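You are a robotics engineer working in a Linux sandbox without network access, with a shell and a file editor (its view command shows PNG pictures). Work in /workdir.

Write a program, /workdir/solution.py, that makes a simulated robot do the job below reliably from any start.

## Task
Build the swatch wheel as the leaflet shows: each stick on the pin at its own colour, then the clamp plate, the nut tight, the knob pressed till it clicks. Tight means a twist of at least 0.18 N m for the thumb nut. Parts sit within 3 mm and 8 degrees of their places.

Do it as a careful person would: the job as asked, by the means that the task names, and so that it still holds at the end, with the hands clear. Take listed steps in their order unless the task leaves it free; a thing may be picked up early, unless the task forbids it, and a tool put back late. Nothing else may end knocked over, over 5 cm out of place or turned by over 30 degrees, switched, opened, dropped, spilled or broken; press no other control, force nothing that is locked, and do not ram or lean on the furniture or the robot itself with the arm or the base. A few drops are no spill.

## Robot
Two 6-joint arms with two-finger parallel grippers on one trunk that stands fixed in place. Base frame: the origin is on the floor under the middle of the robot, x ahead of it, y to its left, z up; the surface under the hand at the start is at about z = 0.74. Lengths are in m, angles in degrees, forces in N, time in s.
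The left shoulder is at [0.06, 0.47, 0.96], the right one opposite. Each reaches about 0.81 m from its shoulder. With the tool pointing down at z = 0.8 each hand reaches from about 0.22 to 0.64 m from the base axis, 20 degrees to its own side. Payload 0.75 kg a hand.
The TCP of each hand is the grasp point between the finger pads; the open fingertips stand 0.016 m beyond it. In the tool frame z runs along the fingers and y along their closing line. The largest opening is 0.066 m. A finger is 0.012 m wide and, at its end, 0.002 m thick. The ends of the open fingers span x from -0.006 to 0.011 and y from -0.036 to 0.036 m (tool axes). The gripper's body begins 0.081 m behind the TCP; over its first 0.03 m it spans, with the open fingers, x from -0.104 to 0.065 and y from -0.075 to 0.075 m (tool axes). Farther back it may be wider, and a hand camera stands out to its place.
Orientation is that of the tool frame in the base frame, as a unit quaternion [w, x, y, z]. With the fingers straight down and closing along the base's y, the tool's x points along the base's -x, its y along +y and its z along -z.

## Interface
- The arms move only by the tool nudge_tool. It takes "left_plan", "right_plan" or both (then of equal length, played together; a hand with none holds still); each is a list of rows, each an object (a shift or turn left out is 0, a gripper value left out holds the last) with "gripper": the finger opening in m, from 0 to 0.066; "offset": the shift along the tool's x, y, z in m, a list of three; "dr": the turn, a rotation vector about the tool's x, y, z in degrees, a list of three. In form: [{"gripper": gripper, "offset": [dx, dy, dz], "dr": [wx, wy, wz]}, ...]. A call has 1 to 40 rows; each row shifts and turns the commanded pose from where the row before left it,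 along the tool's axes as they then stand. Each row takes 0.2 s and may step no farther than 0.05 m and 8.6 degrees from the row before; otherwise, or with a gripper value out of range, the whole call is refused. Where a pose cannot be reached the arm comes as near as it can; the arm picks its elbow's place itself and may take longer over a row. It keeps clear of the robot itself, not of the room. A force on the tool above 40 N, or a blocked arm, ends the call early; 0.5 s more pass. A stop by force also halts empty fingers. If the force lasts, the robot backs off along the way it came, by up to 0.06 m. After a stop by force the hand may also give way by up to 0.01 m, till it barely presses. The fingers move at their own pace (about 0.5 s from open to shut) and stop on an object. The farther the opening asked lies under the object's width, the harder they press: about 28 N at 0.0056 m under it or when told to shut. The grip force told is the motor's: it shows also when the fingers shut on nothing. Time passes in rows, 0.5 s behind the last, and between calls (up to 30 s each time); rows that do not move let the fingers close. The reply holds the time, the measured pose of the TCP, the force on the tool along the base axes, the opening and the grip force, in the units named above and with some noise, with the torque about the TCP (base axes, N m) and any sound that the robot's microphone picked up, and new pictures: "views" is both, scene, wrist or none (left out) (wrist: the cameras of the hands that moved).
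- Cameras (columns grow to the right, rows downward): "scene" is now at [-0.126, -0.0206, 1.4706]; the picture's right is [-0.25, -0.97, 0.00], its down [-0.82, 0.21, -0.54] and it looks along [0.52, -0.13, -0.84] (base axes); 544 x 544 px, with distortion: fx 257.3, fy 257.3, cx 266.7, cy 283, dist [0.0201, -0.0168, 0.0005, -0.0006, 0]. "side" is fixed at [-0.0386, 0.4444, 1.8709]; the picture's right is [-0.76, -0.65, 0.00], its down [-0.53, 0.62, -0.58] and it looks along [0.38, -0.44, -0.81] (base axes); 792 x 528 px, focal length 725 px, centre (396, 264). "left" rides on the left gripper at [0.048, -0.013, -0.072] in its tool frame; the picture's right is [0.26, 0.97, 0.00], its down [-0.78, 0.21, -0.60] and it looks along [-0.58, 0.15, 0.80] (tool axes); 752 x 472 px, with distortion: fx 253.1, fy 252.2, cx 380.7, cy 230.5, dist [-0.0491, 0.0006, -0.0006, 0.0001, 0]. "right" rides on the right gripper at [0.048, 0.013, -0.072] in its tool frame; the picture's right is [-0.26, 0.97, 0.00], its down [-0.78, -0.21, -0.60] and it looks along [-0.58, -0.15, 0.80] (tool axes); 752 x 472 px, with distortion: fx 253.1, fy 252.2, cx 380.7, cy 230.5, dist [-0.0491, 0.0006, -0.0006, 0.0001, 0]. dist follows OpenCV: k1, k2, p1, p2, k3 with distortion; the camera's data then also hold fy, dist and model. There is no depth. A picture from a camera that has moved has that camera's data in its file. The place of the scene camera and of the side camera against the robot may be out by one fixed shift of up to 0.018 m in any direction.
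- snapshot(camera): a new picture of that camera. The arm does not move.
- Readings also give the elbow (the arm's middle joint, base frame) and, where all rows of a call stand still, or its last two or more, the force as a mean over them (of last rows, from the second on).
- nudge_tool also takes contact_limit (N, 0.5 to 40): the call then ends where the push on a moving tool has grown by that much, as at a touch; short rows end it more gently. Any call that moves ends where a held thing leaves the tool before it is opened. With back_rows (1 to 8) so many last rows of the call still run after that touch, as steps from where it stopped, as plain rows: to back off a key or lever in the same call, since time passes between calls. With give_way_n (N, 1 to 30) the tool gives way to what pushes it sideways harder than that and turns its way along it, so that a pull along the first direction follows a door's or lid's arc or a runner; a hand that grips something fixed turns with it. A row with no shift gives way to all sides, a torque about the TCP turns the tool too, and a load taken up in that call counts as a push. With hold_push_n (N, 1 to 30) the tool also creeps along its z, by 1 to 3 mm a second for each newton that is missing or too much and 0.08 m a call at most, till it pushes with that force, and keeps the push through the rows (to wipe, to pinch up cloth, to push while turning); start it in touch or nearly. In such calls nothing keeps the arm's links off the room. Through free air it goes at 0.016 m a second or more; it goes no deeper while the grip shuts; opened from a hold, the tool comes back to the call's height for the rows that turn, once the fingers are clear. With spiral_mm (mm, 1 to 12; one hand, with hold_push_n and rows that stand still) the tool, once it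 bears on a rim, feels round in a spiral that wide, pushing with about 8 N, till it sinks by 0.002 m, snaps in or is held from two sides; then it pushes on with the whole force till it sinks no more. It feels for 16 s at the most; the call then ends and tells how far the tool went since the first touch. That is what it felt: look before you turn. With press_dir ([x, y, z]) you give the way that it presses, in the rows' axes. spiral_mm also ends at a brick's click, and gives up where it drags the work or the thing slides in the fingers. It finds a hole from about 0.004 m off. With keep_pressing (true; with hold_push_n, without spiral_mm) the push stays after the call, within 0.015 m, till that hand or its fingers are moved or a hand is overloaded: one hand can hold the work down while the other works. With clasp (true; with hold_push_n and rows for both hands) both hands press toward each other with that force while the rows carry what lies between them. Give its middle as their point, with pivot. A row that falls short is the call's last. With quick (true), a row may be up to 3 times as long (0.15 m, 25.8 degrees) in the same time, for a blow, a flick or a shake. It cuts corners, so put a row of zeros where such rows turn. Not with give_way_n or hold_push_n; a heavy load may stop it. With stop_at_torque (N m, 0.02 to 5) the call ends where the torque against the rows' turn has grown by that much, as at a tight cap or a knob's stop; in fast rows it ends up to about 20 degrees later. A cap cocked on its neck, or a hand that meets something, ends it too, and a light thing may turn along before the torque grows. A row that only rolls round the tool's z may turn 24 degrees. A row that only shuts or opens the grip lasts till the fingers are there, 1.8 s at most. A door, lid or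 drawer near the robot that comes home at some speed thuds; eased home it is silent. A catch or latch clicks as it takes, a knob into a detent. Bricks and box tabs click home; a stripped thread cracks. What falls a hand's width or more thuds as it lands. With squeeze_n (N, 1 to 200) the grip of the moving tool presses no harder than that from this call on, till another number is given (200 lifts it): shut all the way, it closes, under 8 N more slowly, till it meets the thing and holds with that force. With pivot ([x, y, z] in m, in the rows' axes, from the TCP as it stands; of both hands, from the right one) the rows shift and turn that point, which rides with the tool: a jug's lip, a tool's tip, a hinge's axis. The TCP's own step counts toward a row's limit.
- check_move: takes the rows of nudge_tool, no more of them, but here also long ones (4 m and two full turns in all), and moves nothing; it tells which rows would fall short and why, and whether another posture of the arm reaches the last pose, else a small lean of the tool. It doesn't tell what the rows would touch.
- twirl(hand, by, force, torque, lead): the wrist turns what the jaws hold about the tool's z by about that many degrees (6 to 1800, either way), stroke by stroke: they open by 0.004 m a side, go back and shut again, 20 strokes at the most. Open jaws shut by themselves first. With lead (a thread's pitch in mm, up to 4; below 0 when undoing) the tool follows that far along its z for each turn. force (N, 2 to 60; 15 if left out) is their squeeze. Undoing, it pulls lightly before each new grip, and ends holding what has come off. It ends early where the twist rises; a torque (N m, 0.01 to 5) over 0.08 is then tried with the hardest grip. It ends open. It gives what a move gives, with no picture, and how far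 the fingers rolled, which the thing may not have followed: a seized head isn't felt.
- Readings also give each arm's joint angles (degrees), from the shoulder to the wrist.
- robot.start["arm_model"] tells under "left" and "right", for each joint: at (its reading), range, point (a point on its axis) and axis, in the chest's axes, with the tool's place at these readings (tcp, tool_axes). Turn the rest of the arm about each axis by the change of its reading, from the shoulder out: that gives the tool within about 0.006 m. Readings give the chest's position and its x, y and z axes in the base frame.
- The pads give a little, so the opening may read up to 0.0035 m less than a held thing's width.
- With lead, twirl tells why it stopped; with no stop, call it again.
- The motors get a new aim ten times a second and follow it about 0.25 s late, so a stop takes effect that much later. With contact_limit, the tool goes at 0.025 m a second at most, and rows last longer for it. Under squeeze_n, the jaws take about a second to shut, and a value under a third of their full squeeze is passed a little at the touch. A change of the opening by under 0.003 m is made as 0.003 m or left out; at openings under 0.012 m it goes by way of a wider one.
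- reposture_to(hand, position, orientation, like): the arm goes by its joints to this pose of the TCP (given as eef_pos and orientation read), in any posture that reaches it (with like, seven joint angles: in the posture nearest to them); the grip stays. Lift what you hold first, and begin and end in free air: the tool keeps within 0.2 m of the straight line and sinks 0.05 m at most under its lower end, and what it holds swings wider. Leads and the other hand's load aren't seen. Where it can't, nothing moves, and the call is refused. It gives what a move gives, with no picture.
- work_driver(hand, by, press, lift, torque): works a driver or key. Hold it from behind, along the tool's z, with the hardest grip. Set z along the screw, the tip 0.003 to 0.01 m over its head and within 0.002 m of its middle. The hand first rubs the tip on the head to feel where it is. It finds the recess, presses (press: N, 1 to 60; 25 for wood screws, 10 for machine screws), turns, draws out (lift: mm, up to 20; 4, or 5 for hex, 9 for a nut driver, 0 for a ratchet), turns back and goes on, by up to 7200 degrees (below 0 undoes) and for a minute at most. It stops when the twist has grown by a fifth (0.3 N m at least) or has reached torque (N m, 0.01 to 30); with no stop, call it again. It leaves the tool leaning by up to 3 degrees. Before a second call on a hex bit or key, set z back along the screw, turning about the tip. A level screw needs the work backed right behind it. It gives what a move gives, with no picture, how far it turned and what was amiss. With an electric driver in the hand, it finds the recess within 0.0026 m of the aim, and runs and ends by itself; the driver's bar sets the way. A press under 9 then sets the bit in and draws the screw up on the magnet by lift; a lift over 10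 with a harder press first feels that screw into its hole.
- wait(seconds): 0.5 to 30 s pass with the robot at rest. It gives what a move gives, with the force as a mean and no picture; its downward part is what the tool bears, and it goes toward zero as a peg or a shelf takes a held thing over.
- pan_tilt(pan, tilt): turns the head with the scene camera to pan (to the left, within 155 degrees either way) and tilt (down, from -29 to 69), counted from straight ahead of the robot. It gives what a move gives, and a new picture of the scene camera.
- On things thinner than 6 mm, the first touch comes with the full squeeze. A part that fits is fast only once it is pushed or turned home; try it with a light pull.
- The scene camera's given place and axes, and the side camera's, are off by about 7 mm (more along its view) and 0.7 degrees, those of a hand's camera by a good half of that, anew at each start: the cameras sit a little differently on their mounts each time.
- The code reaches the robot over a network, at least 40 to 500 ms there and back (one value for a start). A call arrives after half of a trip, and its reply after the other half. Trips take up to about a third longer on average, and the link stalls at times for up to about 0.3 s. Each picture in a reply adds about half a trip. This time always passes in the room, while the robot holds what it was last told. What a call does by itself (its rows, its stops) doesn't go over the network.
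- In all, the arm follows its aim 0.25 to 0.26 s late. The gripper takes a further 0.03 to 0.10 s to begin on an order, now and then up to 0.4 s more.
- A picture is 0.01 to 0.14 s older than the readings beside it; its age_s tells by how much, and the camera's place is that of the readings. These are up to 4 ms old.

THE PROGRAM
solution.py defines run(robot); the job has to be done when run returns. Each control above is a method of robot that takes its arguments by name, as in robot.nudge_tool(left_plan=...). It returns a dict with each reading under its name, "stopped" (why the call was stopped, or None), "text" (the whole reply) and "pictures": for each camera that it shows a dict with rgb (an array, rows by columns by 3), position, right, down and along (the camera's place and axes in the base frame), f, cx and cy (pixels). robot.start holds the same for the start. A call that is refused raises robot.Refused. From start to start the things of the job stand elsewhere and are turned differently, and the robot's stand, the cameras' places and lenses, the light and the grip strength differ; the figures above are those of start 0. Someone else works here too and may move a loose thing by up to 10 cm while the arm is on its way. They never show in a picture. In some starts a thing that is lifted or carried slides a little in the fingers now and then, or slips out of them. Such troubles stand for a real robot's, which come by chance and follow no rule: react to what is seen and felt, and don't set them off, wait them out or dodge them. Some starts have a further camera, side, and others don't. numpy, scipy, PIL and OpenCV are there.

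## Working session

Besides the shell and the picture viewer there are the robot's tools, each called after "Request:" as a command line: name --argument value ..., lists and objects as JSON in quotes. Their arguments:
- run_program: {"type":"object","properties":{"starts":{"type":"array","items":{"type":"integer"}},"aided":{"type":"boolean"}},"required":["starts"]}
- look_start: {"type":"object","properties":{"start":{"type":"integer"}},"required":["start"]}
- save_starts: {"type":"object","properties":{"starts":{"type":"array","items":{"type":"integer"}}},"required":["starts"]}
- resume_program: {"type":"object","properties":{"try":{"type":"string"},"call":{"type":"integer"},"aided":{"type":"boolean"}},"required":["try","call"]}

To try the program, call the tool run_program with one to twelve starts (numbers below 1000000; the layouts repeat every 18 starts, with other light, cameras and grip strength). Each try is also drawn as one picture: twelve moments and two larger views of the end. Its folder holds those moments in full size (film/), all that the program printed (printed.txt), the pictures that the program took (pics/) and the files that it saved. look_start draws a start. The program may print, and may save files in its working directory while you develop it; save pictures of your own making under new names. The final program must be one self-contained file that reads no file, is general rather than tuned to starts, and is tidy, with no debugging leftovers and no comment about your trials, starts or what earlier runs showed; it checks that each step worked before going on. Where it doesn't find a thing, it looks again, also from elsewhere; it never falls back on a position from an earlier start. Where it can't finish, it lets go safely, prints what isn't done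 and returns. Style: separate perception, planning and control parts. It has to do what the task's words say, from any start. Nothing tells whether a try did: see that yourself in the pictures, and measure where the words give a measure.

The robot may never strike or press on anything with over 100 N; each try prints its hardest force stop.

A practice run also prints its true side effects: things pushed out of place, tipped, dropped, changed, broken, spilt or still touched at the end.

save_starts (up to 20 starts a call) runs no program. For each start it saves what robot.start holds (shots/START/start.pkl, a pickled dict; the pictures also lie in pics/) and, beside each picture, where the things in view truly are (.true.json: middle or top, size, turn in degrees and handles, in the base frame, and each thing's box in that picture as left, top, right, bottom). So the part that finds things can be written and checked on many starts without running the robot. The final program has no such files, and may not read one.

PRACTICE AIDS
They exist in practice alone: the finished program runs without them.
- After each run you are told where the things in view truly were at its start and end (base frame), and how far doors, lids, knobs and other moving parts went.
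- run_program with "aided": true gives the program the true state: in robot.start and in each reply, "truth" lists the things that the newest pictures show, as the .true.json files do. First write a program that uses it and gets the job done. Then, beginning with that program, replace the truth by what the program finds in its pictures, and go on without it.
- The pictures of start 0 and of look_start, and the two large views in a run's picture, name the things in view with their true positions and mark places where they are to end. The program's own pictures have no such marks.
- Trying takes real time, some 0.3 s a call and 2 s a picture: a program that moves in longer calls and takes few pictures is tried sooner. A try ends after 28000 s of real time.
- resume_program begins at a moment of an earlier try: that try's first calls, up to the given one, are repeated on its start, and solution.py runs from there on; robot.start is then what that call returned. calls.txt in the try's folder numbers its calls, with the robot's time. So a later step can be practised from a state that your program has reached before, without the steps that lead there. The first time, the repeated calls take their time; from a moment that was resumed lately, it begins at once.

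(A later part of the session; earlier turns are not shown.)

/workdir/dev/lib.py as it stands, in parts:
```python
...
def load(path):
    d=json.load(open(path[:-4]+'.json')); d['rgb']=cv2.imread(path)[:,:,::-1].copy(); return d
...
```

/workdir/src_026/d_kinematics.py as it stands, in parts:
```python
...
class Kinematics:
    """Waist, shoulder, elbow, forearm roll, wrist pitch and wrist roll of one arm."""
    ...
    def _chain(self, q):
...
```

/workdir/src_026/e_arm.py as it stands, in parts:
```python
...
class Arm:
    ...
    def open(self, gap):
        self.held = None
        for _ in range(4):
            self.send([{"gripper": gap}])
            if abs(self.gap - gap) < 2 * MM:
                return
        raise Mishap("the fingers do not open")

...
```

```bash
cd /workdir && for s in 57 28 23; do echo "=== $s"; n=$(grep -n "# tighten_nut" runs/026_start$s/printed.txt | head -1 | cut -d: -f1); sed -n "$n,\$p" runs/026_start$s/printed.txt | grep -v '^ *$' | sed -E 's/ e \[[^]]*\]//; s/ +/ /g' | cut -c1-150 | head -75; done | head -150
```

```text
=== 57
# tighten_nut
# reach_for_nut
 [464 688] r repost [311.5 -0.5 874.7] e None q [ 59 39 66 8 75 -154] F [8.0, 13.0, -0.8] g 65.7 0 tw -0.05
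 [465 691] r 7 [312.5 -0. 868.4] q [ 59 39 67 9 73 -155] F [2.0, 1.2, 3.9] g 65.7 0 tw 0.07
 [466] picture
 find_wheel True -> [311.3 1.8 784. ] tilt(-0.2 0.2) yaw -57.2 s0.86 n178
 height_on_post thumb nut 0.03 0.0235 -> 0.031131779725397934
 [467 693] r 7 [311.5 2.4 846.5] q [ 59 41 68 9 70 -155] F [1.7, 1.4, 3.6] g 39.9 0 tw 0.06
 [468 695] r 6 [311.3 2.9 827.9] q [ 59 43 69 9 68 -155] F [1.4, 2.3, 3.5] g 39.9 0 tw 0.02
 [469 696] r 2 [311.5 3.6 824.7] q [ 59 43 69 9 68 -155] F [0.9, 1.9, 2.9] g 39.9 0 tw 0.00
# run_nut_down right
 [470 697] r 1 [309.7 4.8 824.3] q [ 59 43 69 9 67 -155] F [2.4, 3.2, 6.2] g 26.7 33 tw -0.08
 [471 702] r 14 [308.7 4.8 821.3] q [ 59 43 69 9 67 149] F [2.2, 6.8, 0.7] g 24.4 33 tw 0.08
 [472 703] r 1 [310.1 2.4 820.2] q [ 59 43 70 9 67 149] F [-0.1, 0.2, 1.1] g 38.3 0 tw 0.08
 [473 706] r 14 [309.2 1. 820.5] q [ 59 43 69 9 68 -149] F [-5.9, -10.6, 0.1] g 38.3 0 tw -0.05
 [474 707] r 1 [307. 2.9 820.4] q [ 59 43 69 9 68 -149] F [-2.7, -1.6, 0.4] g 25.7 33 tw -0.03
 [475 712] r 14 [307.8 0.7 817.8] q [ 59 43 69 9 68 150] F [-3.5, -5.8, 0.0] g 25.1 33 tw 0.07
 [476 713] r 1 [308.2 1.9 817.8] q [ 59 43 69 9 67 150] F [2.0, 2.6, 1.5] g 38.3 0 tw 0.05
 [477 717] r 14 [309.5 1.6 819.1] q [ 59 43 69 9 68 -150] F [0.3, 2.0, 1.2] g 38.3 0 tw -0.01
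 [478 718] r 1 [308.7 2.3 818.9] q [ 59 43 69 9 68 -150] F [-0.9, 0.6, 0.4] g 25.4 33 tw 0.01
 [479 723] r 14 [307.1 1.5 816. ] q [ 59 44 70 9 68 150] F [1.9, 5.0, 0.9] g 23.1 33 tw 0.05
Trying again: the fingers have lost the nut
# recover
 [480 724] r 1 [307.5 0.5 816.1] q [ 59 43 70 9 68 150] F [-5.2, -7.5, -0.9] g 31.4 0 tw -0.00
 [481 726] r 4 [309.4 1. 843.5] q [ 59 41 68 9 71 150] F [0.4, -0.8, -6.8] g 31.4 0 tw 0.02
# tighten_nut
# reach_for_nut
 [482 727] r 3 [309.4 -0.1 873.3] q [ 59 39 66 9 75 151] F [0.1, -0.1, -5.1] g 31.4 0 tw -0.01
 [483 732] r repost [312.7 3.5 876.2] e None q [ 59 39 65 8 75 -154] F [6.7, 10.9, -1.3] g 31.4 0 tw -0.04
 [484 733] r 6 [310.2 1.9 865.3] q [ 59 40 66 8 74 -154] F [0.7, 1.3, 3.4] g 66.0 0 tw 0.08
 [485] picture
 find_wheel True -> [310.3 -1.7 791.1] tilt(-0.1 0.1) yaw -54.6 s0.74 n146
 height_on_post thumb nut 0.03 0.0235 -> 0.023127533883270268
 [486 738] r 7 [310.4 -1.9 846.3] q [ 59 40 70 9 70 -155] F [0.4, 0.9, 3.2] g 39.9 0 tw 0.08
 [487 740] r 6 [310.4 -1.4 828.3] q [ 59 42 71 9 67 -155] F [1.6, 1.7, 3.5] g 39.9 0 tw 0.01
 [488 741] r 2 [310.6 -1.3 824.9] q [ 59 42 70 9 67 -155] F [0.5, 0.7, 3.5] g 39.9 0 tw -0.03
# run_nut_down right
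 [489 742] r 1 [309.2 0.7 824.7] q [ 59 42 71 9 67 -155] F [2.4, 3.1, 6.5] g 26.4 33 tw 0.04
 [490 745] r 14 [307.5 0.9 823. ] q [ 59 42 71 9 66 150] F [-0.7, 1.8, 4.5] g 25.7 33 tw 0.05
 [491 746] r 1 [307.8 -0.5 822.9] q [ 59 42 71 9 67 150] F [-2.9, -2.6, 2.1] g 38.0 0 tw 0.04
 [492 750] r 14 [308.5 -1.7 820.5] q [ 59 42 71 9 67 -150] F [-0.5, -1.1, 1.8] g 38.0 0 tw -0.06
 [493 750] r 1 [307.6 -0.9 820.2] q [ 59 42 71 9 67 -150] F [-1.1, 1.2, 0.5] g 27.1 32 tw -0.01
 [494 756] r 14 [307.3 -1.4 817.5] q [ 59 43 71 9 67 150] F [2.7, 3.4, 0.2] g 25.7 33 tw 0.01
 [495 757] r 1 [307.3 -1.4 817.5] q [ 59 43 71 9 67 150] F [-0.8, 0.9, 1.0] g 38.0 0 tw 0.01
 [496 761] r 14 [307.5 -2.4 817.4] q [ 59 43 71 9 67 -150] F [-0.4, -1.0, 0.5] g 38.0 0 tw -0.00
 [497 762] r 1 [307. -2.1 817.4] q [ 59 43 71 9 67 -150] F [-5.3, -6.0, 0.2] g 25.7 33 tw 0.01
 [498 766] r 14 [306.5 -3.5 815.4] q [ 59 43 71 9 67 150] F [5.0, 8.0, 4.9] g 23.8 33 tw 0.09
 [499 767] r 1 [306.3 -3.4 815.3] q [ 59 43 71 9 67 150] F [3.4, 6.2, 0.8] g 38.0 0 tw 0.06
 [500 770] r 14 [306.7 -3.9 815. ] q [ 59 43 71 9 67 -149] F [-4.3, -6.4, -0.9] g 38.0 0 tw -0.03
 [501 771] r 1 [306.2 -3.3 815.1] q [ 59 43 71 9 67 -150] F [-1.6, -0.4, 0.0] g 25.4 33 tw -0.05
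 [502 775] r 14 [305.6 -4.3 813.6] q [ 59 43 71 9 67 149] F [-8.1, -10.8, -0.7] g 25.1 33 tw 0.05
 [503 776] r 1 [307.1 -3.5 814.4] q [ 59 43 71 9 67 150] F [-5.1, -7.5, -1.0] g 38.0 0 tw 0.02
 [504 780] r 14 [307.8 -3.1 815.6] q [ 59 43 71 9 67 -150] F [-2.5, -3.7, -1.1] g 38.0 0 tw 0.00
 [505 781] r 1 [307.5 -2.9 815.6] q [ 59 43 71 9 67 -150] F [0.9, 1.2, 0.9] g 25.7 33 tw -0.03
 [506 783] r 14 [305.4 -4.6 813.2] q [ 59 43 71 9 67 -30] F [0.1, 1.1, 0.2] g 23.4 33 tw -0.23 stopped in row 7 (right hand): the torque grew by the a
 [507 784] r 1 [305.8 -4.9 813.4] q [ 59 43 71 9 67 -32] F [-0.9, -1.9, -10.0] g 23.4 33 tw -0.04
Trying again: the fingers have lost the nut
# recover
 [508 785] r 1 [307.8 -3.4 814.6] q [ 59 43 71 9 67 -32] F [-2.1, -0.9, -4.6] g 31.4 0 tw -0.01
 [509 786] r 4 [309.8 -2.6 853.8] q [ 59 39 70 9 70 -32] F [1.0, 0.0, -5.6] g 31.4 0 tw 0.03
# tighten_nut
# reach_for_nut
 [510 788] r 4 [310.7 -1.4 885.6] q [ 59 36 69 8 73 -33] F [1.4, -0.2, -6.4] g 31.4 0 tw -0.07
 [511 790] r repost [310.6 -1.6 874.8] e None q [ 59 38 67 8 74 -154] F [-6.6, -11.7, -1.3] g 31.4 0 tw 0.01
 [512 792] r 7 [310.7 -1.2 873. ] q [ 59 38 67 8 74 -154] F [0.9, 0.9, 3.1] g 66.0 0 tw 0.05
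 [513] picture
 find_wheel True -> [309.8 -2.4 790.5] tilt(-0.1 0.0) yaw -59.4 s0.77 n152
 height_on_post thumb nut 0.03 0.0235 -> 0.020649570106849646
 [514 794] r 6 [310.3 -1.8 843.5] q [ 59 40 70 8 69 -155] F [1.7, 1.2, 3.0] g 39.9 0 tw 0.11
 [515 796] r 6 [309.8 -2.2 826.2] q [ 59 42 71 9 67 -155] F [1.5, 2.2, 3.3] g 39.9 0 tw 0.04
 [516 797] r 3 [309.8 -1.7 820.5] q [ 59 42 71 9 66 -155] F [1.2, -1.3, 3.6] g 39.9 0 tw 0.00
# run_nut_down right
 [517 798] r 1 [308.4 -0.5 820.2] q [ 59 42 71 9 66 -155] F [-1.7, -2.1, 4.4] g 26.7 33 tw 0.09
 [518 799] r 14 [309.1 -0.5 820.3] q [ 59 42 71 9 66 -150] F [-1.8, -2.6, -1.3] g 25.7 33 tw -0.29 stopped in row 2 (right hand): the torque grew by t
 [519 800] r 1 [309.1 -0.5 820.3] q [ 59 42 71 9 66 -150] F [3.8, 6.3, -1.4] g 25.7 33 tw -0.18
=== 28
# tighten_nut
# reach_for_nut
 [465 790] r 3 [304.6 12.2 873.3] q [64 39 68 -2 68 -1] F [0.6, -0.7, -6.5] g 65.8 0 tw -0.02
 [466 793] r repost [307.9 14.2 876. ] e None q [ 64 45 57 -3 80 -151] F [-6.8, -14.0, -1.0] g 65.8 0 tw -0.04
 [467 795] r 7 [308. 13.6 864.8] q [ 64 45 58 -3 78 -151] F [1.8, 0.1, 4.7] g 65.8 0 tw 0.04
 [468] picture
 find_wheel True -> [307.8 14.9 783.8] tilt(-0.2 -0.5) yaw -52.4 s0.94 n193
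 height_on_post thumb nut 0.03 0.0235 -> 0.03132070035125878
 [469 798] r 7 [307.8 13.5 846.3] q [ 64 46 60 -2 75 -151] F [0.7, 1.2, 3.4] g 39.7 0 tw 0.06
 [470 800] r 6 [307.5 13.2 827.7] q [ 64 47 61 -2 72 -151] F [1.0, 1.7, 3.0] g 39.7 0 tw 0.03
 [471 801] r 2 [307.5 13.1 823.9] q [ 64 48 61 -2 72 -151] F [0.2, 1.3, 3.0] g 39.7 0 tw 0.01
# run_nut_down right
 [472 802] r 1 [307.7 13.5 822.5] q [ 64 48 62 -2 72 -150] F [-2.8, -7.0, 4.4] g 25.5 33 tw -0.13
 [473 806] r 14 [307. 13.4 820.9] q [ 64 48 62 -2 71 149] F [3.3, 5.0, 3.3] g 24.1 33 tw 0.05
 [474 808] r 1 [306.8 13.4 820.8] q [ 64 48 62 -2 71 149] F [1.7, 5.0, 0.5] g 38.0 0 tw -0.01
 [475 812] r 14 [305.7 12.6 820.4] q [ 64 48 62 -2 72 -149] F [1.4, 0.4, 1.7] g 38.0 0 tw -0.00
 [476 813] r 1 [306.2 12.4 820.1] q [ 64 48 62 -2 72 -149] F [-0.8, 0.1, 1.0] g 25.8 33 tw -0.00
 [477 817] r 14 [307.1 10.8 818.9] q [ 64 48 62 -2 72 149] F [-2.6, -5.2, 0.3] g 25.5 33 tw 0.09
 [478 818] r 1 [306.3 11.3 819.2] q [ 64 48 62 -2 72 149] F [-4.0, -9.6, 1.2] g 37.7 0 tw 0.05
 [479 822] r 14 [306.6 12.6 819.8] q [ 64 48 62 -2 72 -149] F [1.7, 4.7, 1.5] g 37.7 0 tw -0.02
 [480 823] r 1 [307.2 12. 819.1] q [ 64 48 62 -3 72 -149] F [0.6, -0.3, 1.4] g 24.9 33 tw -0.09
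 [481 829] r 14 [306.9 11.5 817.6] q [ 64 48 62 -2 72 149] F [2.1, 2.7, 0.8] g 23.5 33 tw 0.05
Trying again: the fingers have lost the nut
# recover
 [482 830] r 1 [306.3 11.7 817.5] q [ 64 48 62 -3 71 149] F [-5.2, -9.2, 0.6] g 31.6 0 tw 0.03
 [483 832] r 4 [305.6 12.5 845.6] q [ 64 46 60 -2 75 148] F [2.0, 3.6, -5.2] g 31.6 0 tw -0.03
# tighten_nut
# reach_for_nut
 [484 834] r 4 [304.7 12.9 872.3] q [ 64 44 58 -2 79 148] F [2.2, 4.6, -4.5] g 31.6 0 tw -0.03
 [485 838] r repost [309.8 15.3 876.6] e None q [ 64 44 57 -3 79 -151] F [4.8, 10.8, -1.9] g 31.6 0 tw -0.00
 [486 840] r 6 [308.3 14.3 864.8] q [ 64 45 58 -3 78 -151] F [1.5, 1.8, 3.6] g 65.5 0 tw 0.03
 [487] picture
 find_wheel True -> [307.6 12.4 784.2] tilt(-0.0 -0.1) yaw -53.9 s0.93 n188
 height_on_post thumb nut 0.03 0.0235 -> 0.029074464846540304
 [488 844] r 7 [307.9 11.7 845.3] q [ 64 46 61 -3 74 -151] F [1.9, 2.1, 3.2] g 39.7 0 tw 0.03
 [489 846] r 6 [307.6 11.8 827.8] q [ 64 47 62 -2 72 -151] F [1.2, 1.6, 4.4] g 39.7 0 tw 0.08
 [490 847] r 2 [307.5 11.6 824. ] q [ 64 47 63 -2 71 -150] F [0.6, 1.2, 3.5] g 39.7 0 tw 0.07
# run_nut_down right
 [491 848] r 1 [307.3 11.8 824. ] q [ 64 47 63 -2 71 -150] F [1.2, 0.5, 5.1] g 27.3 33 tw -0.01
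 [492 852] r 14 [306.8 11.4 823. ] q [ 64 47 63 -2 71 150] F [5.5, 8.1, 10.3] g 27.3 33 tw 0.05
 [493 854] r 1 [306.7 11.6 823. ] q [ 64 47 63 -2 71 150] F [2.8, 5.6, 1.1] g 38.3 0 tw -0.04
 [494 858] r 14 [305. 10.4 819.8] q [ 64 47 63 -2 71 -149] F [-3.8, -9.3, 0.7] g 38.3 0 tw -0.00
 [495 859] r 1 [305.1 10.4 819.7] q [ 64 47 63 -2 71 -149] F [-4.4, -8.2, 0.7] g 25.8 33 tw 0.04
 [496 863] r 14 [307. 8.6 817.8] q [ 64 48 63 -2 71 149] F [-3.8, -8.4, 1.1] g 24.1 33 tw 0.10
 [497 864] r 1 [307. 9.9 818. ] q [ 64 48 63 -2 71 149] F [1.0, -0.4, 1.4] g 38.3 0 tw 0.02
 [498 868] r 14 [306. 10.7 818.1] q [ 64 48 63 -2 71 -150] F [-3.2, -7.9, -0.1] g 38.3 0 tw -0.04
 [499 869] r 1 [306.6 9.9 818. ] q [ 64 48 63 -2 71 -150] F [-1.3, -3.0, -0.5] g 25.8 32 tw 0.03
 [500 873] r 14 [306.7 9.6 816.8] q [ 64 48 63 -3 71 149] F [0.8, 0.6, 0.2] g 25.8 33 tw 0.05
 [501 874] r 1 [305.8 10. 816.7] q [ 64 48 63 -3 71 150] F [-4.2, -9.0, -0.6] g 37.7 0 tw 0.02
 [502 878] r 14 [305.7 10.5 817. ] q [ 64 48 63 -2 71 -149] F [3.0, 5.5, 1.3] g 37.7 0 tw -0.05
 [503 879] r 1 [306.6 10. 816.8] q [ 64 48 63 -3 71 -149] F [-1.4, -3.7, -0.8] g 25.5 33 tw -0.01
 [504 884] r 14 [306.6 9.1 815.3] q [ 64 48 63 -2 71 149] F [3.5, 4.5, 0.1] g 23.8 33 tw 0.06
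 [505 886] r 1 [306.4 9.4 815.3] q [ 64 48 63 -2 71 149] F [3.4, 6.2, 1.2] g 38.0 0 tw 0.04
 [506 889] r 14 [304.2 10.5 815.2] q [ 64 48 63 -2 71 -149] F [-1.8, -4.6, 0.5] g 38.0 0 tw -0.01
 [507 890] r 1 [304.9 9.3 815. ] q [ 64 48 63 -2 71 -150] F [2.0, 4.0, -0.4] g 25.5 33 tw -0.05
 [508 893] r 14 [304.9 8.8 813.9] q [64 48 63 -2 71 -6] F [-2.2, -1.0, -0.1] g 24.1 33 tw 0.10 stopped in row 8 (right hand): the torque grew by the a
 [509 894] r 1 [304.8 8.8 813.8] q [64 48 63 -2 71 -7] F [-0.1, -1.0, -1.9] g 23.8 33 tw 0.05
 [510 896] r 2 [305.1 9.4 813.7] q [64 48 63 -2 71 -5] F [3.9, 8.9, -0.4] g 23.8 33 tw 0.28
# draw_nut_tight right
 [511 897] r 2 [305.1 9.4 813.7] q [64 48 63 -2 71 -4] F [2.8, 6.9, -0.1] g 23.8 33 tw 0.22
 [512 898] r 2 [305.2 9.6 813.6] q [64 48 63 -2 71 -4] F [2.6, 5.6, 2.9] g 23.5 33 tw 0.16
 [513 899] r 2 [305.4 10. 813. ] q [64 48 63 -2 70 -4] F [-2.6, -6.4, 1.5] g 23.5 33 tw 0.20
 [514 900] r 2 [305.3 10. 813. ] q [64 48 63 -2 70 -4] F [-3.5, -7.4, 0.6] g 23.5 33 tw 0.19
 [515 902] r 2 [305.4 10.3 813. ] q [64 48 63 -2 70 -4] F [-3.4, -6.4, 2.0] g 23.5 33 tw 0.16
 [516 903] r 2 [305.5 10.8 813.1] q [64 48 63 -2 70 -4] F [-4.1, -8.3, 3.6] g 23.5 33 tw 0.13
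 [517 904] r 2 [305.8 12.1 812.8] q [64 48 63 -2 70 -3] F [-2.7, -5.7, 7.0] g 23.2 33 tw 0.14
 [518 906] r 2 [306.5 13.9 812.2] q [64 48 63 -2 69 0] F [-1.6, -2.4, 2.7] g 23.2 33 tw 0.08
Trying again: the fingers have lost the nut
# recover
 [519 907] r 1 [307.2 13.5 812.3] q [64 48 63 -2 69 0] F [0.3, 0.0, -0.1] g 31.3 0 tw 0.03
 [520 909] r 4 [308.6 17.3 853.2] q [64 45 61 -2 73 -1] F [0.0, -0.1, -5.3] g 31.3 0 tw 0.01
# tighten_nut
# reach_for_nut
```

```bash
cd /workdir && cat src/b_parts.py && grep -n "NUT_HOLD\|STROKE\|def turning_grip" -A0 src/*.py && sed -n '/def turning_grip/,/^def pressing/p' src/d_kinematics.py && sed -n '/^NUT\b/,+6p;/^class RoundPart/,+25p' src/c4_round.py
```

```text
# ======================================================================================
# The parts and the hand, each in its own frame
# ======================================================================================

TABLE = 0.74
BOARD = TABLE + 6 * MM
RAILS = TABLE + 16 * MM

# The wheel's origin is the middle of the hub's top; x points at the red sector, and the
# other colours follow clockwise. The leaflet puts the sticks on in this order, five a step.
COLOURS = {
    "red": (190, 20, 30), "orange": (235, 110, 25), "yellow": (235, 205, 40), "green": (40, 150, 60),
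    "teal": (20, 150, 145), "blue": (25, 65, 185), "purple": (95, 30, 135), "pink": (235, 105, 165),
    "brown": (95, 50, 35), "black": (30, 30, 30),
}
HUB_HEIGHT = TABLE + 43 * MM
HUB_RADIUS, RIM_INNER, RIM_OUTER = 38.8 * MM, 70.1 * MM, 81.5 * MM
SECTOR_FLOOR, SECTOR_INNER, SECTOR_OUTER, SECTOR_HALF = -8.1 * MM, 41.4 * MM, 68 * MM, 15.0
PIN_CIRCLE, PIN_HEIGHT = 32 * MM, 7.5 * MM
POST_RADIUS, POST_HEIGHT = 3 * MM, 46 * MM

# A stick's origin is the middle of its hole on the underside; x points at the nail.
STICK_WIDTH, STICK_THICKNESS, STICK_HOLE = 11.3 * MM, 3 * MM, 2.75 * MM
STICK_END, NAIL_START, NAIL_TIP, NAIL_WIDTH = -8.5 * MM, 49.9 * MM, 82.5 * MM, 18 * MM

# The round parts have their origins in the middle of their undersides.
PLATE_RADIUS, PLATE_THICKNESS, BOSS_RADIUS, PLATE_HEIGHT = 40 * MM, 7.5 * MM, 11 * MM, 19.5 * MM
NUT_RADIUS, NUT_HEIGHT, BORE = 14 * MM, 12 * MM, 3 * MM
KNOB_RADIUS, KNOB_GIRDLE, KNOB_HEIGHT = 12 * MM, 16 * MM, 24 * MM
KNOB_RINGS = np.array([(7.9, 0), (7.9, 9.6), (12, 12.8), (12, 18.3), (6.1, 24)]) * MM     # radius and height

# The heights of their undersides over the hub; the nut's thread takes at NUT_START.
PLATE_SEAT = 4 * MM
NUT_START, NUT_SEAT = 30 * MM, PLATE_SEAT + PLATE_HEIGHT
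KNOB_SEAT = 38 * MM
TIGHT = 0.18            # N m

# A finger, from the inner face of the one on the tool's +y side: the tip's corners on the camera's
# side and on the far side, and the directions of the two edges that rise from them.
TIP_NEAR, TIP_FAR = np.array([8.8, 0, 16]) * MM, np.array([-0.9, 0, 16]) * MM
TIP_THICKNESS = np.array([0, 2.39, 0]) * MM
EDGE_NEAR, EDGE_FAR = np.array([5.81, 13.49, -30]) * MM, np.array([-11.1, 3.12, -30]) * MM
WIDE_OPEN = 0.066
GRIP = shift(4 * MM, 0, 9 * MM)     # about where the pads bear on a part


def seat(colour):
    """Where the stick of a colour belongs on the wheel."""
    return turn(z=-36.0 * list(COLOURS).index(colour)) @ shift(PIN_CIRCLE)
src/d_kinematics.py:93:STROKE = 300            # how far the wrist turns the nut with one grip
--
src/d_kinematics.py:97:NUT_HOLD = shift(z=0.011) @ turn(x=180)     # the nut in the tool frame, while it is turned
--
src/d_kinematics.py:259:def turning_grip(arm, wheel, height):
--
src/d_kinematics.py:261:    return flat(wheel[:3, 3] + UP * height, arm.kin.bearing(wheel[:3, 3]) + 180 + STROKE / 2) @ inverse(NUT_HOLD)
--
src/g_job.py:166:        arm = max(self.arms, key=lambda arm: (room_to_thread(arm, self.wheel, NUT, NUT_HOLD) > 0, arm is self.working))
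src/g_job.py:167:        self.present_wheel([(arm, NUT, [NUT_HOLD])])
--
src/g_job.py:196:        if arm.q[5] > 10 - STROKE / 2:
src/g_job.py:197:            arm.roll(-STROKE / 2 - arm.q[5])
--
src/g_job.py:208:            if self.turn_nut(arm, STROKE / 2 - arm.q[5], stop_at_torque=0.1):
--
src/g_job.py:221:            while not tight and len(twists) < 20 and arm.q[5] < STROKE / 2 + 15:
def turning_grip(arm, wheel, height):
    """Straight down about the nut at a height, with the wrist wound back for a stroke."""
    return flat(wheel[:3, 3] + UP * height, arm.kin.bearing(wheel[:3, 3]) + 180 + STROKE / 2) @ inverse(NUT_HOLD)


def pressing_pose(arm, wheel):
class RoundPart:
    """What the three have in common. Each is sought in the level plane at its height sighted, and
    tried at each of its yaws. Of its outline the share likeness has to show where it lies loose, and
    the share support on the post; there it may lean by about play. The fingertips may go down to its
    height grip_floor."""

    opening, likeness, play = 0.05, 0.6, 1

    def __str__(self):
        return self.name

    @staticmethod
    def channel(view):
        return view.hues

    def find(self, view, near, span):
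        """The part, standing upright within span of a place, or None."""
        points, colours, seen = view.plan(near + UP * self.sighted, span + 0.025, MM)
        score = self.score(colours) * seen * (norm((points - near)[..., :2]) < span)
        best = None
        for row, column in peaks_of((score * (score > 0.15)).astype(np.float32), 4, 8):
            ray = points[row, column] - view.eye
            for lift in (0, -5 * MM, 5 * MM, -10 * MM):
                guess = flat(points[row, column] + ray * lift / ray[2] - UP * self.sighted)
                fit = self.refit(view, guess, (0.005, 0.005, 0.005, 1.5, 1.5, 10))
                level = abs(fit.pose[2, 3] - near[2]) < 0.02
```

```bash
cd /workdir && grep -l twirl runs/*/calls.txt | head -20; for s in 57 28; do echo "=== $s"; n=$(grep -n "# tighten_nut" runs/026_start$s/printed.txt | tail -1 | cut -d: -f1); [ $s = 57 ] && n=$((n-25)); sed -n "$n,\$p" runs/026_start$s/printed.txt | grep -v '^ *$' | sed -E 's/ +/ /g' | cut -c1-150 | head -60; done | head -150
```

```text
runs/015_start7/calls.txt
=== 57
 height_on_post thumb nut 0.03 0.0235 -> 0.020649570106849646
 [514 794] r 6 [310.3 -1.8 843.5] e [ 0.1 -0.3 0. 0.2 -0.1 0.3] q [ 59 40 70 8 69 -155] F [1.7, 1.2, 3.0] g 39.9 0 tw 0.11
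 [515 796] r 6 [309.8 -2.2 826.2] e [ 0.1 -0.1 -0.1 0.2 -0.1 -0.1] q [ 59 42 71 9 67 -155] F [1.5, 2.2, 3.3] g 39.9 0 tw 0.04
 [516 797] r 3 [309.8 -1.7 820.5] e [ 0. -0.4 0.1 0.3 -0.1 -0.2] q [ 59 42 71 9 66 -155] F [1.2, -1.3, 3.6] g 39.9 0 tw 0.00
# run_nut_down right
 [517 798] r 1 [308.4 -0.5 820.2] e [-0.1 -0.4 0.1 0. 0. -0.1] q [ 59 42 71 9 66 -155] F [-1.7, -2.1, 4.4] g 26.7 33 tw 0.09
 [518 799] r 14 [309.1 -0.5 820.3] e [0. 0. 0. 0. 0. 0.] q [ 59 42 71 9 66 -150] F [-1.8, -2.6, -1.3] g 25.7 33 tw -0.29 stopped in row 2 (right hand)
 [519 800] r 1 [309.1 -0.5 820.3] e [ 0. -0.4 0.1 -0. 0.1 0.7] q [ 59 42 71 9 66 -150] F [3.8, 6.3, -1.4] g 25.7 33 tw -0.18
 [520 801] r 2 [308.8 -0.6 820.2] e [-0.1 -0.5 0.1 0.2 0. 2.3] q [ 59 42 71 9 66 -148] F [2.1, 3.3, -1.3] g 25.7 33 tw 0.22
# draw_nut_tight right
 [521 802] r 2 [308.8 -0.6 820.2] e [-0. -0.2 0.2 0.1 -0.3 2.2] q [ 59 42 71 9 66 -148] F [4.8, 7.7, 2.9] g 25.7 33 tw 0.13
 [522 803] r 2 [308.9 -0.5 820.1] e [-0.1 0.1 0.3 0.2 -0.6 1.9] q [ 59 42 71 9 66 -148] F [4.1, 6.5, 7.3] g 25.7 33 tw 0.08
 [523 804] r 2 [309.3 -0.3 820. ] e [-0.1 0. 0.4 0.4 -0.6 2.5] q [ 59 42 71 9 66 -144] F [1.0, 1.2, 1.8] g 25.7 34 tw 0.26
 [524 805] r 2 [309.4 -0.3 819.8] e [-0.1 0.4 0.4 0.5 -0.8 2.1] q [ 59 42 71 8 66 -144] F [3.1, 4.2, 10.0] g 25.7 33 tw 0.22
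 [525 806] r 2 [309.7 -0. 819.6] e [-0.1 0.5 0.1 0.4 -0.3 2.9] q [ 59 42 71 9 65 -141] F [3.3, 1.6, 7.2] g 25.7 33 tw 0.32
 [526 807] r 2 [310.5 -0.4 819.3] e [-0.1 0.4 0.1 0.7 -0.3 2.8] q [ 59 42 71 8 65 -137] F [3.1, 2.2, 4.6] g 26.1 32 tw 0.29
 [527 808] r 2 [310.6 -0.3 819.3] e [-0.1 0.8 0.2 0.7 -0.5 2.3] q [ 59 42 72 8 65 -136] F [3.1, 1.8, 10.8] g 26.1 33 tw 0.25
 [528 809] r 2 [311.2 -0.5 819.4] e [ 0. 0.7 0.2 0.6 -0.5 2.9] q [ 59 42 71 8 65 -133] F [-3.8, -10.3, 4.3] g 26.1 33 tw 0.33
 [529 810] r 2 [311.3 -0.5 819.4] e [ 0. 1. 0.4 0.7 -1. 2.3] q [ 59 42 71 8 65 -132] F [-2.3, -8.1, 6.5] g 26.1 33 tw 0.23
 [530 811] r 2 [312.1 -0.6 819.5] e [ 0.1 0.9 0.5 0.6 -1. 2.5] q [ 59 42 71 8 65 -129] F [-0.7, -4.7, 5.7] g 25.7 33 tw 0.30
 [531 812] r 2 [316.5 -1.4 819.2] e [ 0.5 0.9 0.4 0.7 -0.5 1.6] q [ 58 42 71 8 65 -124] F [6.7, 1.4, 2.8] g 23.1 27 tw -0.04
Trying again: the fingers have lost the nut
# recover
 [532 813] r 1 [311.6 2.2 817.8] e [-0. 0.8 0.4 0.4 -0.2 1.7] q [ 59 42 71 9 65 -124] F [-1.3, -1.1, 1.1] g 31.0 0 tw 0.06
 [533 815] r 5 [313.2 3.3 857.8] e [ 0.1 -1.4 -1. -0.2 0.4 1.6] q [ 59 39 70 8 68 -124] F [0.3, -0.6, -4.6] g 31.0 0 tw 0.05
# tighten_nut
# reach_for_nut
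 [534 816] r 4 [313.5 4.9 887.6] e [-0. -1.2 -0.7 -0.1 0.1 1.2] q [ 59 36 69 8 71 -125] F [1.2, 0.9, -6.3] g 31.0 0 tw -0.03
 [535 818] r repost [309.1 -1.2 875.3] e None q [ 59 38 67 8 74 -154] F [-6.5, -10.8, -1.0] g 31.0 0 tw 0.03
 [536 820] r 7 [308.6 -3. 868.8] e [ 0. -0.4 -0.5 0.2 0.2 -0.1] q [ 59 38 68 8 73 -154] F [-2.5, -5.8, 1.3] g 66.0 0 tw -0.00
 [537] picture
 find_wheel True -> [300.3 -3.6 789.5] tilt(-0.1 0.1) yaw -54.1 s0.75 n146
 height_on_post thumb nut 0.03 0.0235 -> 0.021215136758498954
 [538 822] r 7 [300.6 -3.6 844.1] e [ 0. -0.3 0.1 0.5 -0.4 0. ] q [ 60 39 72 8 69 -155] F [0.9, 1.9, 3.7] g 39.9 0 tw 0.05
 [539 824] r 6 [299.9 -3.3 823.8] e [-0.1 -0.3 -0. 0.5 -0.2 -0.4] q [ 60 41 73 8 66 -155] F [1.4, 1.4, 3.3] g 39.9 0 tw 0.02
 [540 825] r 2 [300.1 -3.2 822.3] e [-0. -0.3 0.1 0.5 -0.3 -0.4] q [ 60 41 73 8 66 -155] F [0.7, 0.3, 3.6] g 39.9 0 tw 0.03
# run_nut_down right
 [541 826] r 1 [298.7 -2.2 822.4] e [-0.2 -0.2 -0. 0.3 -0.1 -0.5] q [ 60 41 73 9 66 -155] F [0.9, 2.0, 5.1] g 26.4 33 tw -0.05
 [542 827] r 14 [299.8 -1.7 822.1] e [0. 0. 0. 0. 0. 0.] q [ 60 41 73 9 65 -145] F [-1.1, 0.2, -0.5] g 25.7 33 tw -0.24 stopped in row 3 (right hand):
 [543 828] r 1 [298.9 -1.5 821.8] e [-0.1 -0.4 0.1 0.2 0. 1.3] q [ 60 41 73 9 66 -147] F [-1.4, -0.5, -5.0] g 25.4 33 tw -0.09
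 [544 829] r 2 [299.1 -1.6 821.8] e [-0.2 -0.4 0.1 0.3 0. 2.8] q [ 60 41 73 8 66 -144] F [-1.7, -4.4, -3.8] g 25.1 33 tw 0.20
# draw_nut_tight right
 [545 830] r 2 [299.1 -1.5 821.8] e [-0.2 -0.1 0.1 0.5 -0.2 2.4] q [ 60 41 73 8 65 -144] F [-0.5, -1.5, -1.2] g 25.1 33 tw 0.14
 [546 831] r 2 [299.1 -1.5 821.8] e [-0.2 0.2 0.3 0.5 -0.6 2.3] q [ 60 41 73 8 65 -144] F [-2.3, -3.2, -0.6] g 25.1 33 tw 0.13
 [547 832] r 2 [299.1 -1.4 821.7] e [-0.2 0.4 0.4 0.5 -1. 2.3] q [ 60 41 73 8 65 -144] F [-3.3, -6.7, 3.8] g 25.1 32 tw 0.06
 [548 833] r 2 [299.2 -1.3 821.7] e [-0.2 0.7 0.6 0.6 -1.4 2. ] q [ 60 41 73 8 65 -144] F [-1.8, -4.9, 7.6] g 25.1 33 tw 0.02
 [549 834] r 2 [309.9 -2.2 821.4] e [ 0.7 0.7 0.5 0.9 -0.1 1.7] q [ 59 41 73 8 64 -139] F [8.5, 2.9, 1.3] g 0.0 0 tw -0.01
Stopping: the fingers have lost the nut
# recover
 [550 835] r 4 [310.6 -2. 821.6] e [0. 0. 0. 0. 0. 0.] q [ 59 41 73 8 64 -139] F [2.4, 4.1, 1.7] g 0.0 26 tw 0.02 stopped in row 1 (right hand): the h
 [551 836] r 4 [310.8 -1. 889.2] e [-0. -0.9 -1. -0.2 0.2 0.1] q [ 59 35 70 8 72 -138] F [2.5, 4.4, -5.1] g 0.0 26 tw -0.00
 [552 839] r repost [ 352. -459.1 901.4] e None q [ -5 -6 128 10 57 -9] F [8.2, -0.4, -0.8] g 0.0 26 tw 0.07
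Not done: the gem knob is not fitted; the nut is not tight; the knob has not clicked
cpu 95
=== 28
# tighten_nut
# reach_for_nut
 [526 922] r 7 [307.8 12.7 871.7] e [ 0. -0.4 0.1 0.5 -0.3 0.2] q [ 64 44 59 -3 78 -151] F [0.4, -0.7, 2.4] g 66.1 0 tw 0.02
 [527] picture
 find_wheel True -> [307.5 12.6 790.4] tilt(-0.0 -0.0) yaw -69.1 s0.82 n159
 height_on_post thumb nut 0.03 0.0235 -> 0.021199953744792444
 [528 928] r 7 [307.5 13. 844.2] e [ 0.1 -0.4 0.2 0.3 -0.3 0.3] q [ 64 46 61 -2 74 -151] F [0.8, 1.4, 4.4] g 40.0 0 tw 0.06
 [529 930] r 6 [307.3 12.3 825.6] e [ 0.1 -0.1 -0.3 0.3 0.1 0.3] q [ 64 47 63 -2 71 -151] F [1.9, 1.7, 3.1] g 40.0 0 tw 0.03
 [530 931] r 2 [307.1 12.3 822.5] e [ 0.1 -0.2 -0.3 0.2 0. 0.3] q [ 64 47 63 -2 71 -151] F [1.0, 2.0, 4.1] g 40.0 0 tw 0.00
# run_nut_down right
 [531 932] r 1 [307. 12.1 821.7] e [ 0.1 -0.2 -0.4 0.2 0.2 0.1] q [ 64 47 63 -2 71 -150] F [-5.8, -12.7, 3.0] g 27.3 33 tw -0.01
 [532 934] r 14 [308.9 11.9 821.3] e [0. 0. 0. 0. 0. 0.] q [ 63 47 63 -2 71 -132] F [4.9, 11.1, 2.9] g 26.1 33 tw -0.38 stopped in row 3 (right hand):
 [533 935] r 1 [307.7 11.1 821.6] e [ 0.2 -0.3 -0.2 0.3 -0.2 1.3] q [ 64 47 63 -3 71 -133] F [-4.2, -11.0, -6.2] g 25.8 32 tw -0.10
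 [534 936] r 2 [306.3 11.7 821.5] e [ 0. -0.3 -0.2 0.3 -0.3 2.6] q [ 64 47 63 -3 71 -130] F [0.8, -2.1, -3.5] g 25.8 33 tw 0.13
 [535 937] r 2 [306.3 11.6 821.5] e [-0. -0.3 -0.2 0.4 -0.3 3.1] q [ 64 47 63 -3 71 -127] F [-0.2, -3.5, -2.8] g 25.8 34 tw 0.19
# draw_nut_tight right
 [536 939] r 2 [306.3 11.6 821.6] e [-0. -0.1 -0. 0.4 -0.7 2.9] q [ 64 47 63 -3 71 -127] F [0.5, -1.7, -0.3] g 25.8 33 tw 0.15
 [537 940] r 2 [306.4 11.7 821.6] e [ 0. 0.1 0.2 0.4 -1.1 2.9] q [ 64 47 63 -3 71 -127] F [1.1, -1.7, 0.9] g 25.8 33 tw 0.16
 [538 941] r 2 [306.4 11.7 821.6] e [-0. 0.4 0.2 0.5 -1.4 2.8] q [ 64 47 63 -3 71 -127] F [-1.1, -4.8, 4.1] g 25.8 33 tw 0.20
 [539 942] r 2 [306.5 11.9 821.6] e [-0. 0.7 0.3 0.4 -1.6 2.6] q [ 64 47 63 -3 71 -126] F [-1.5, -4.7, 7.7] g 25.8 33 tw 0.14
 [540 944] r 2 [307.3 12. 821.5] e [ 0.1 0.7 0.3 0.4 -1.6 3.2] q [ 64 47 63 -3 71 -123] F [-2.8, -7.0, 6.8] g 25.8 33 tw 0.19
 [541 945] r 2 [307.9 11.9 821. ] e [ 0.1 0.7 0.1 0.4 -1.2 3.4] q [ 64 47 63 -3 71 -119] F [1.3, -1.6, 10.3] g 25.5 33 tw 0.21
 [542 946] r 2 [309. 11.8 820.5] e [ 0.2 0.7 0.1 0.5 -1.1 2.7] q [ 64 47 63 -3 70 -114] F [3.9, 0.9, 9.5] g 25.5 33 tw 0.09
 [543 947] r 2 [309.6 11.2 820.5] e [ 0.2 0.7 -0. 0.7 -1. 2.7] q [ 64 47 63 -3 70 -111] F [2.4, -1.2, 8.7] g 25.2 33 tw 0.11
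 [544 949] r 2 [317. 9.7 819.9] e [ 0.9 0.7 -0.1 1.1 -0.2 2.3] q [ 63 47 63 -3 70 -106] F [4.3, -4.7, 1.8] g 16.8 33 tw 0.05
Stopping: the fingers have lost the nut
# recover
 [545 950] r 1 [310.9 12. 819.8] e [ 0.4 0.6 0.1 0.5 -0.6 2.4] q [ 63 47 63 -3 70 -106] F [-4.6, -16.6, 1.8] g 24.9 0 tw 0.07
 [546 952] r 4 [308.4 17.1 861.3] e [-0. -1.8 0. 0.1 -0.3 1.7] q [ 64 44 60 -3 74 -108] F [1.8, 3.3, -5.7] g 24.6 0 tw -0.05
 [547 954] r 4 [309. 20. 885.2] e [-0.1 -1.7 -0.4 0. 0.2 1.6] q [ 64 43 59 -2 76 -110] F [0.8, 0.4, -5.9] g 24.6 0 tw -0.05
 [548 956] r repost [ 351.5 -460.4 899.8] e None q [ 3 -3 127 -3 56 2] F [8.4, 1.9, -1.8] g 24.6 0 tw 0.06
Not done: the gem knob is not fitted; the nut is not tight; the knob has not clicked
cpu 103
```

```bash
cd /workdir && cat src/d_kinematics.py | sed -n 1,130p; cat dev/lib.py | head -40
```

```text
# ======================================================================================
# Planning: what an arm can reach, and how
# ======================================================================================

class Kinematics:
    """Waist, shoulder, elbow, forearm roll, wrist pitch and wrist roll of one arm."""

    JOINTS = [0, 1, 3, 4, 5, 6]
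    GRIPPER_MIDDLE, GRIPPER_RADIUS = (0.014, 0, -0.115), 0.092
    BODY_EDGE = (0.151, 0.881)      # x and z of the body's upper front edge

    def __init__(self, start, side):
        model = start["arm_model"][side]
        chest = pose(np.array(start["chest axes"]).T, start["chest position"])
        self.home = np.array(model["at"])[self.JOINTS]
        self.range = np.array(model["range"])[self.JOINTS]
        self.points = apply(chest, model["point"])[self.JOINTS]
        self.axes = unit(np.array(model["axis"])[self.JOINTS] @ chest[:3, :3].T)
        self.tool = chest @ pose(Rotation.from_matrix(np.array(model["tool_axes"]).T).as_matrix(), model["tcp"])
        self.shoulder = self.points[1]

    def _chain(self, q):
        rotations = Rotation.from_rotvec(self.axes * (q - self.home)[:, None], degrees=True).as_matrix()
        t, axes, points = np.eye(4), [], []
        for axis, point, rotation in zip(self.axes, self.points, rotations):
            axes.append(t[:3, :3] @ axis)
            points.append(apply(t, point))
            t = t @ pose(rotation, point - rotation @ point)
        t = t @ self.tool
        return t, np.hstack([np.cross(axes, t[:3, 3] - np.array(points)), axes]).T

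    def forward(self, q):
        return self._chain(q)[0]

    def solve(self, target, seed):
        """The joint angles nearest to seed that give the pose, or None."""
        q = np.array(seed, float)
        for _ in range(30):
            t, jacobian = self._chain(q)
            move, rotation = difference(target, t)
            error = np.r_[move, np.radians(rotation)]
            if np.abs(error).max() < 1e-6:
                return q
            step = np.degrees(np.linalg.solve(jacobian.T @ jacobian + 1e-6 * np.eye(6), jacobian.T @ error))
            q += step * min(1.0, 25.0 / np.abs(step).max())
        return None

    def posture(self, target):
        """The elbow-up posture for a pose, or None."""
        waist = self.bearing(target[:3, 3] - 0.2 * target[:3, 2]) - self.bearing(self.points[5])
        seed = np.array([self.home[0] + waist * np.sign(self.axes[0, 2]), 35.0, 75.0, 0.0, 70.0, 0.0])
        seed[5] = rotvec(inverse(self.forward(seed)) @ target)[2] * np.sign(self.axes[5] @ self.tool[:3, 2])
        q = self.solve(target, seed)
        if q is not None:
            q[5] = wrap(q[5])
        return q

    def bearing(self, point):
        return heading(point - self.shoulder)

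    def room(self, target):
        """How far the posture for a pose stays inside the joints' useful ranges; the wrist's roll needs least.

        Two millimetres between the gripper and the robot's own body count as a degree.
        """
        q = self.posture(target)
        if q is None:
            return -90.0
        low = np.maximum(self.range[:, 0], [-175, -30, 27, -75, 16, -175])
        high = np.minimum(self.range[:, 1], [175, 70, 135, 75, 126, 175])
        clearance = norm(np.maximum(apply(target, self.GRIPPER_MIDDLE)[::2] - self.BODY_EDGE, 0)) - self.GRIPPER_RADIUS
        return float(min((np.minimum(q - low, high - q) * [1, 1, 1, 1, 1, 4]).min(), clearance / (2 * MM)))


def fingers_down(position, yaw):
    """A tool pose with its x axis, the camera's side, toward yaw."""
    return flat(position, yaw) @ turn(x=180)


def leaning(t, toward, lean):
    """The pose tipped about its origin, so that the fingertips swing toward a heading."""
    return displaced(t, 0, polar(lean, toward - 90))


TRAVEL_HEIGHT = TABLE + 0.135
HOVER = 0.04
AMPLE = 7.0             # with so many degrees of room in its joints, an arm needs no better posture
BENCH = 0.31            # at this x the wheel is clear of the robot and the boards, and both hands reach it upright
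SHORT_WAY = 0.011       # the wheel is not drawn by less than this
STICK_GRIP = 23 * MM    # from a stick's hole to where it is held
STROKE = 300            # how far the wrist turns the nut with one grip
# Where a hole is tried, one place after another, about where its peg is thought to be.
SEEKING = polar(np.array([0, 0, 0, 0.9, 0.9, 0.9, 0.9, 0.9, 0.9, 1.7, 1.7, 1.7, 1.7]) * MM, 137.5 * np.arange(13))
PAD = shift(-4 * MM, 0, -16 * MM)       # from the middle of the fingertips' ends to the TCP
NUT_HOLD = shift(z=0.011) @ turn(x=180)     # the nut in the tool frame, while it is turned


def headroom(arm, t):
    """The room that the joints have at a pose and above it."""
    return -1.0 if t is None else min(arm.room(t), arm.room(raised(t, HOVER)))


def first_good(candidates, room, enough=AMPLE):
    """The first candidate with enough room; else the one with clearly the most, or None if none has any."""
    best, most = None, 0.0
    for candidate in candidates:
        value = room(candidate)
        if value >= enough:
            return candidate
        if value > most:
            best, most = candidate, value + 0.5
    return best


def roomiest(arm, candidates, enough=AMPLE):
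    return first_good(candidates, lambda t: headroom(arm, t), enough)


def overhead(arm, t):
    """The pose lifted to the travel height, and drawn in as far as that needs."""
    lifted = raised(t, max(TRAVEL_HEIGHT - t[2, 3], 0))
    inward = polar(-1, arm.kin.bearing(t[:3, 3]))
    drawn = [displaced(lifted, inward * distance) for distance in (0, 0.015, 0.03, 0.05)]
    return max(drawn, key=lambda t: min(round(arm.room(t) / 3), 5))


def parking(arm):
    return fingers_down([0.35, 0.46 * arm.sign, TRAVEL_HEIGHT + 0.02], 180)
import glob,json,pickle,time,sys,os
for _f in sorted(glob.glob('/workdir/src/[a-d]*.py')): exec(compile(open(_f).read(),_f,'exec'))
np.set_printoptions(precision=4, suppress=True, linewidth=170)
def load(path):
    d=json.load(open(path[:-4]+'.json')); d['rgb']=cv2.imread(path)[:,:,::-1].copy(); return d
def shot(i): return pickle.load(open(f'/workdir/shots/{i}/start.pkl','rb'))
def tool_of(r,h): return quaternion_pose(r[h+'_eef_pos'],r[h+'_orientation'])
def draw(view,items,box=None,sc=3):
    im=np.clip(view.rgb,0,255).astype(np.uint8); im=cv2.resize(im,None,fx=sc,fy=sc,interpolation=cv2.INTER_CUBIC)
    for pts,col in items:
        for u in view.project(np.asarray(pts)): 
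            if abs(u).max()<5000: cv2.circle(im,tuple(int(round(v*16)) for v in (u+0.5)*sc-0.5),int(10*sc**.5),col,-1,cv2.LINE_AA,4)
    if box is not None: im=im[max(0,box[1]*sc):box[3]*sc,max(0,box[0]*sc):box[2]*sc]
    return im
def save(name,ims,cols=1):
    H=max(i.shape[0] for i in ims);W=max(i.shape[1] for i in ims)
    ims=[cv2.copyMakeBorder(np.clip(i,0,255).astype(np.uint8),0,H-i.shape[0],0,W-i.shape[1],0) for i in ims]
    while len(ims)%cols: ims.append(np.zeros_like(ims[0]))
    cv2.imwrite(name,np.vstack([np.hstack(ims[i:i+cols]) for i in range(0,len(ims),cols)])[:,:,::-1])
def show(t): return '%s tilt(%.1f %.1f) yaw %.1f'%(np.round(t[:3,3]*1e3,1),*np.degrees(t[:2,2]),heading(t[:3,0]))
def views(run):
    """picture file number -> (view with finger screens, log entry)"""
    L=[e for e in pickle.load(open(run+'/log.pkl','rb')) if e['name']=='snapshot']
    F=[f for f in sorted(glob.glob(run+'/pics/*.png'),key=lambda f:int(os.path.basename(f).split('_')[0])) if not os.path.basename(f).startswith('000')]
    class D(dict):
        def __missing__(s,k):
            f,e=s.src[k]; v=View(load(f),e['pose']@e['mount'],e['gain']).behind(*(apply(e['pose'],x) for x in finger_solids(e['gap']))); v.e=e; s[k]=v; return v
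    F=F[-len(L):]
    d=D(); d.src={int(os.path.basename(f).split('_')[0]):(f,e) for f,e in zip(F,L)}; return d
```

```bash
cd /workdir && export OMP_NUM_THREADS=1 && cat > dev/k1.py <<'E'
import sys; sys.path.insert(0,'/workdir/dev')
from lib import *
import re
for run in sorted(glob.glob('runs/026*'))[:4]:
    LL=pickle.load(open(run+'/log.pkl','rb')); S=LL[0]['S']; L={e['n']:e for e in LL}
    K={s:Kinematics(S,s) for s in('left','right')}
    E=[];T=[]
    for l in open(run+'/printed.txt'):
        m=re.match(r'\s+\[(\d+) \d+\] (\w) \d+ \[.*?\] e \[(.*?)\]',l)
        if not m or 'stopped' in l: continue
        e=L[int(m[1])]; s=e['side']; r=e['r']
        J=K[s]._chain(e['q'])[1]
        T.append(J.T@np.r_[r[s+'_force'],r[s+'_ft_torque']]); E.append([float(x) for x in m[3].split()])
    E=np.array(E);T=np.array(T); print(run,len(E))
    for j in range(6):
        A=np.c_[E[:,j],np.ones(len(E))]; c=np.linalg.lstsq(A,T[:,j],rcond=None)[0]
        for _ in range(3):
            res=T[:,j]-A@c; ok=abs(res)<2.5*res.std(); c=np.linalg.lstsq(A[ok],T[ok,j],rcond=None)[0]
        print('  j',j,'K %.3f Nm/deg'%-c[0],'e0 %.2f'%(-c[1]/c[0]),'res %.3f'%res[ok].std(),'tau pct',np.round(np.percentile(T[:,j],[2,10,50,90,98]),2))
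    q=np.array([60,41,71,8,66,-140.]); J=K['right']._chain(q)[1]; print(np.round(J[:3],3))
E
python3 dev/k1.py
```

```text
runs/026_start23 357
  j 0 K 2.248 Nm/deg e0 0.01 res 0.322 tau pct [-0.91 -0.53 -0.12  0.29  0.64]
  j 1 K 1.994 Nm/deg e0 -1.26 res 1.108 tau pct [-6.51 -3.48 -1.52  3.    3.49]
  j 2 K 2.769 Nm/deg e0 -0.42 res 1.396 tau pct [-4.58 -2.4  -0.96  2.07  3.57]
  j 3 K 0.225 Nm/deg e0 -0.31 res 0.138 tau pct [-0.44 -0.27 -0.11  0.08  0.21]
  j 4 K 0.373 Nm/deg e0 -0.19 res 0.724 tau pct [-2.59 -0.87 -0.11  0.98  2.41]
  j 5 K 0.068 Nm/deg e0 -0.24 res 0.031 tau pct [-0.17 -0.07 -0.02  0.02  0.04]
[[-0.469 -0.062 -0.155 -0.152 -0.109 -0.   ]
 [ 0.242 -0.107 -0.269  0.099 -0.167  0.   ]
 [ 0.    -0.527 -0.286  0.023 -0.006  0.   ]]
runs/026_start28 374
  j 0 K 0.965 Nm/deg e0 -0.12 res 0.305 tau pct [-0.92 -0.62 -0.17  0.21  0.54]
  j 1 K 1.921 Nm/deg e0 -1.27 res 1.142 tau pct [-6.16 -3.74 -1.61  2.69  3.3 ]
  j 2 K 2.496 Nm/deg e0 -0.40 res 1.379 tau pct [-4.52 -2.36 -1.01  2.03  2.96]
  j 3 K 0.213 Nm/deg e0 -0.38 res 0.119 tau pct [-0.43 -0.28 -0.11  0.05  0.15]
  j 4 K 0.712 Nm/deg e0 -0.16 res 0.674 tau pct [-1.5  -0.84 -0.13  1.11  2.57]
  j 5 K 0.050 Nm/deg e0 -0.30 res 0.031 tau pct [-0.18 -0.07 -0.02  0.02  0.05]
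[[-0.47  -0.062 -0.155 -0.152 -0.109 -0.   ]
 [ 0.242 -0.107 -0.269  0.099 -0.167  0.   ]
 [ 0.    -0.528 -0.286  0.024 -0.006  0.   ]]
runs/026_start35 368
  j 0 K 0.961 Nm/deg e0 -0.10 res 0.325 tau pct [-1.25 -0.68 -0.16  0.24  0.41]
  j 1 K 1.594 Nm/deg e0 -1.26 res 1.061 tau pct [-5.13 -2.65 -1.4   2.69  3.37]
  j 2 K 1.866 Nm/deg e0 -0.30 res 1.435 tau pct [-4.73 -1.95 -0.56  1.81  3.03]
  j 3 K 0.209 Nm/deg e0 -0.33 res 0.118 tau pct [-0.39 -0.27 -0.11  0.06  0.14]
  j 4 K 0.814 Nm/deg e0 0.04 res 0.776 tau pct [-2.35 -0.65 -0.1   1.47  2.51]
  j 5 K 0.080 Nm/deg e0 -0.20 res 0.033 tau pct [-0.15 -0.07 -0.02  0.02  0.05]
[[-0.469 -0.062 -0.155 -0.152 -0.109 -0.   ]
 [ 0.242 -0.107 -0.269  0.099 -0.167  0.   ]
 [ 0.    -0.527 -0.286  0.024 -0.006  0.   ]]
runs/026_start39 617
  j 0 K 0.874 Nm/deg e0 -0.14 res 0.347 tau pct [-1.25 -0.71 -0.17  0.23  0.52]
  j 1 K 1.787 Nm/deg e0 -1.48 res 1.609 tau pct [-10.2   -5.08  -1.75   2.48   3.24]
  j 2 K 1.221 Nm/deg e0 -0.99 res 1.801 tau pct [-5.96 -3.1  -1.3   1.82  3.5 ]
  j 3 K 0.246 Nm/deg e0 -0.27 res 0.122 tau pct [-0.41 -0.28 -0.09  0.08  0.16]
  j 4 K 0.605 Nm/deg e0 -0.24 res 0.882 tau pct [-3.26 -1.01 -0.14  1.42  3.73]
  j 5 K 0.058 Nm/deg e0 -0.27 res 0.035 tau pct [-0.17 -0.07 -0.02  0.02  0.06]
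[[-0.469 -0.062 -0.155 -0.152 -0.109 -0.   ]
 [ 0.242 -0.107 -0.269  0.099 -0.167  0.   ]
 [ 0.    -0.527 -0.286  0.024 -0.006  0.   ]]
```

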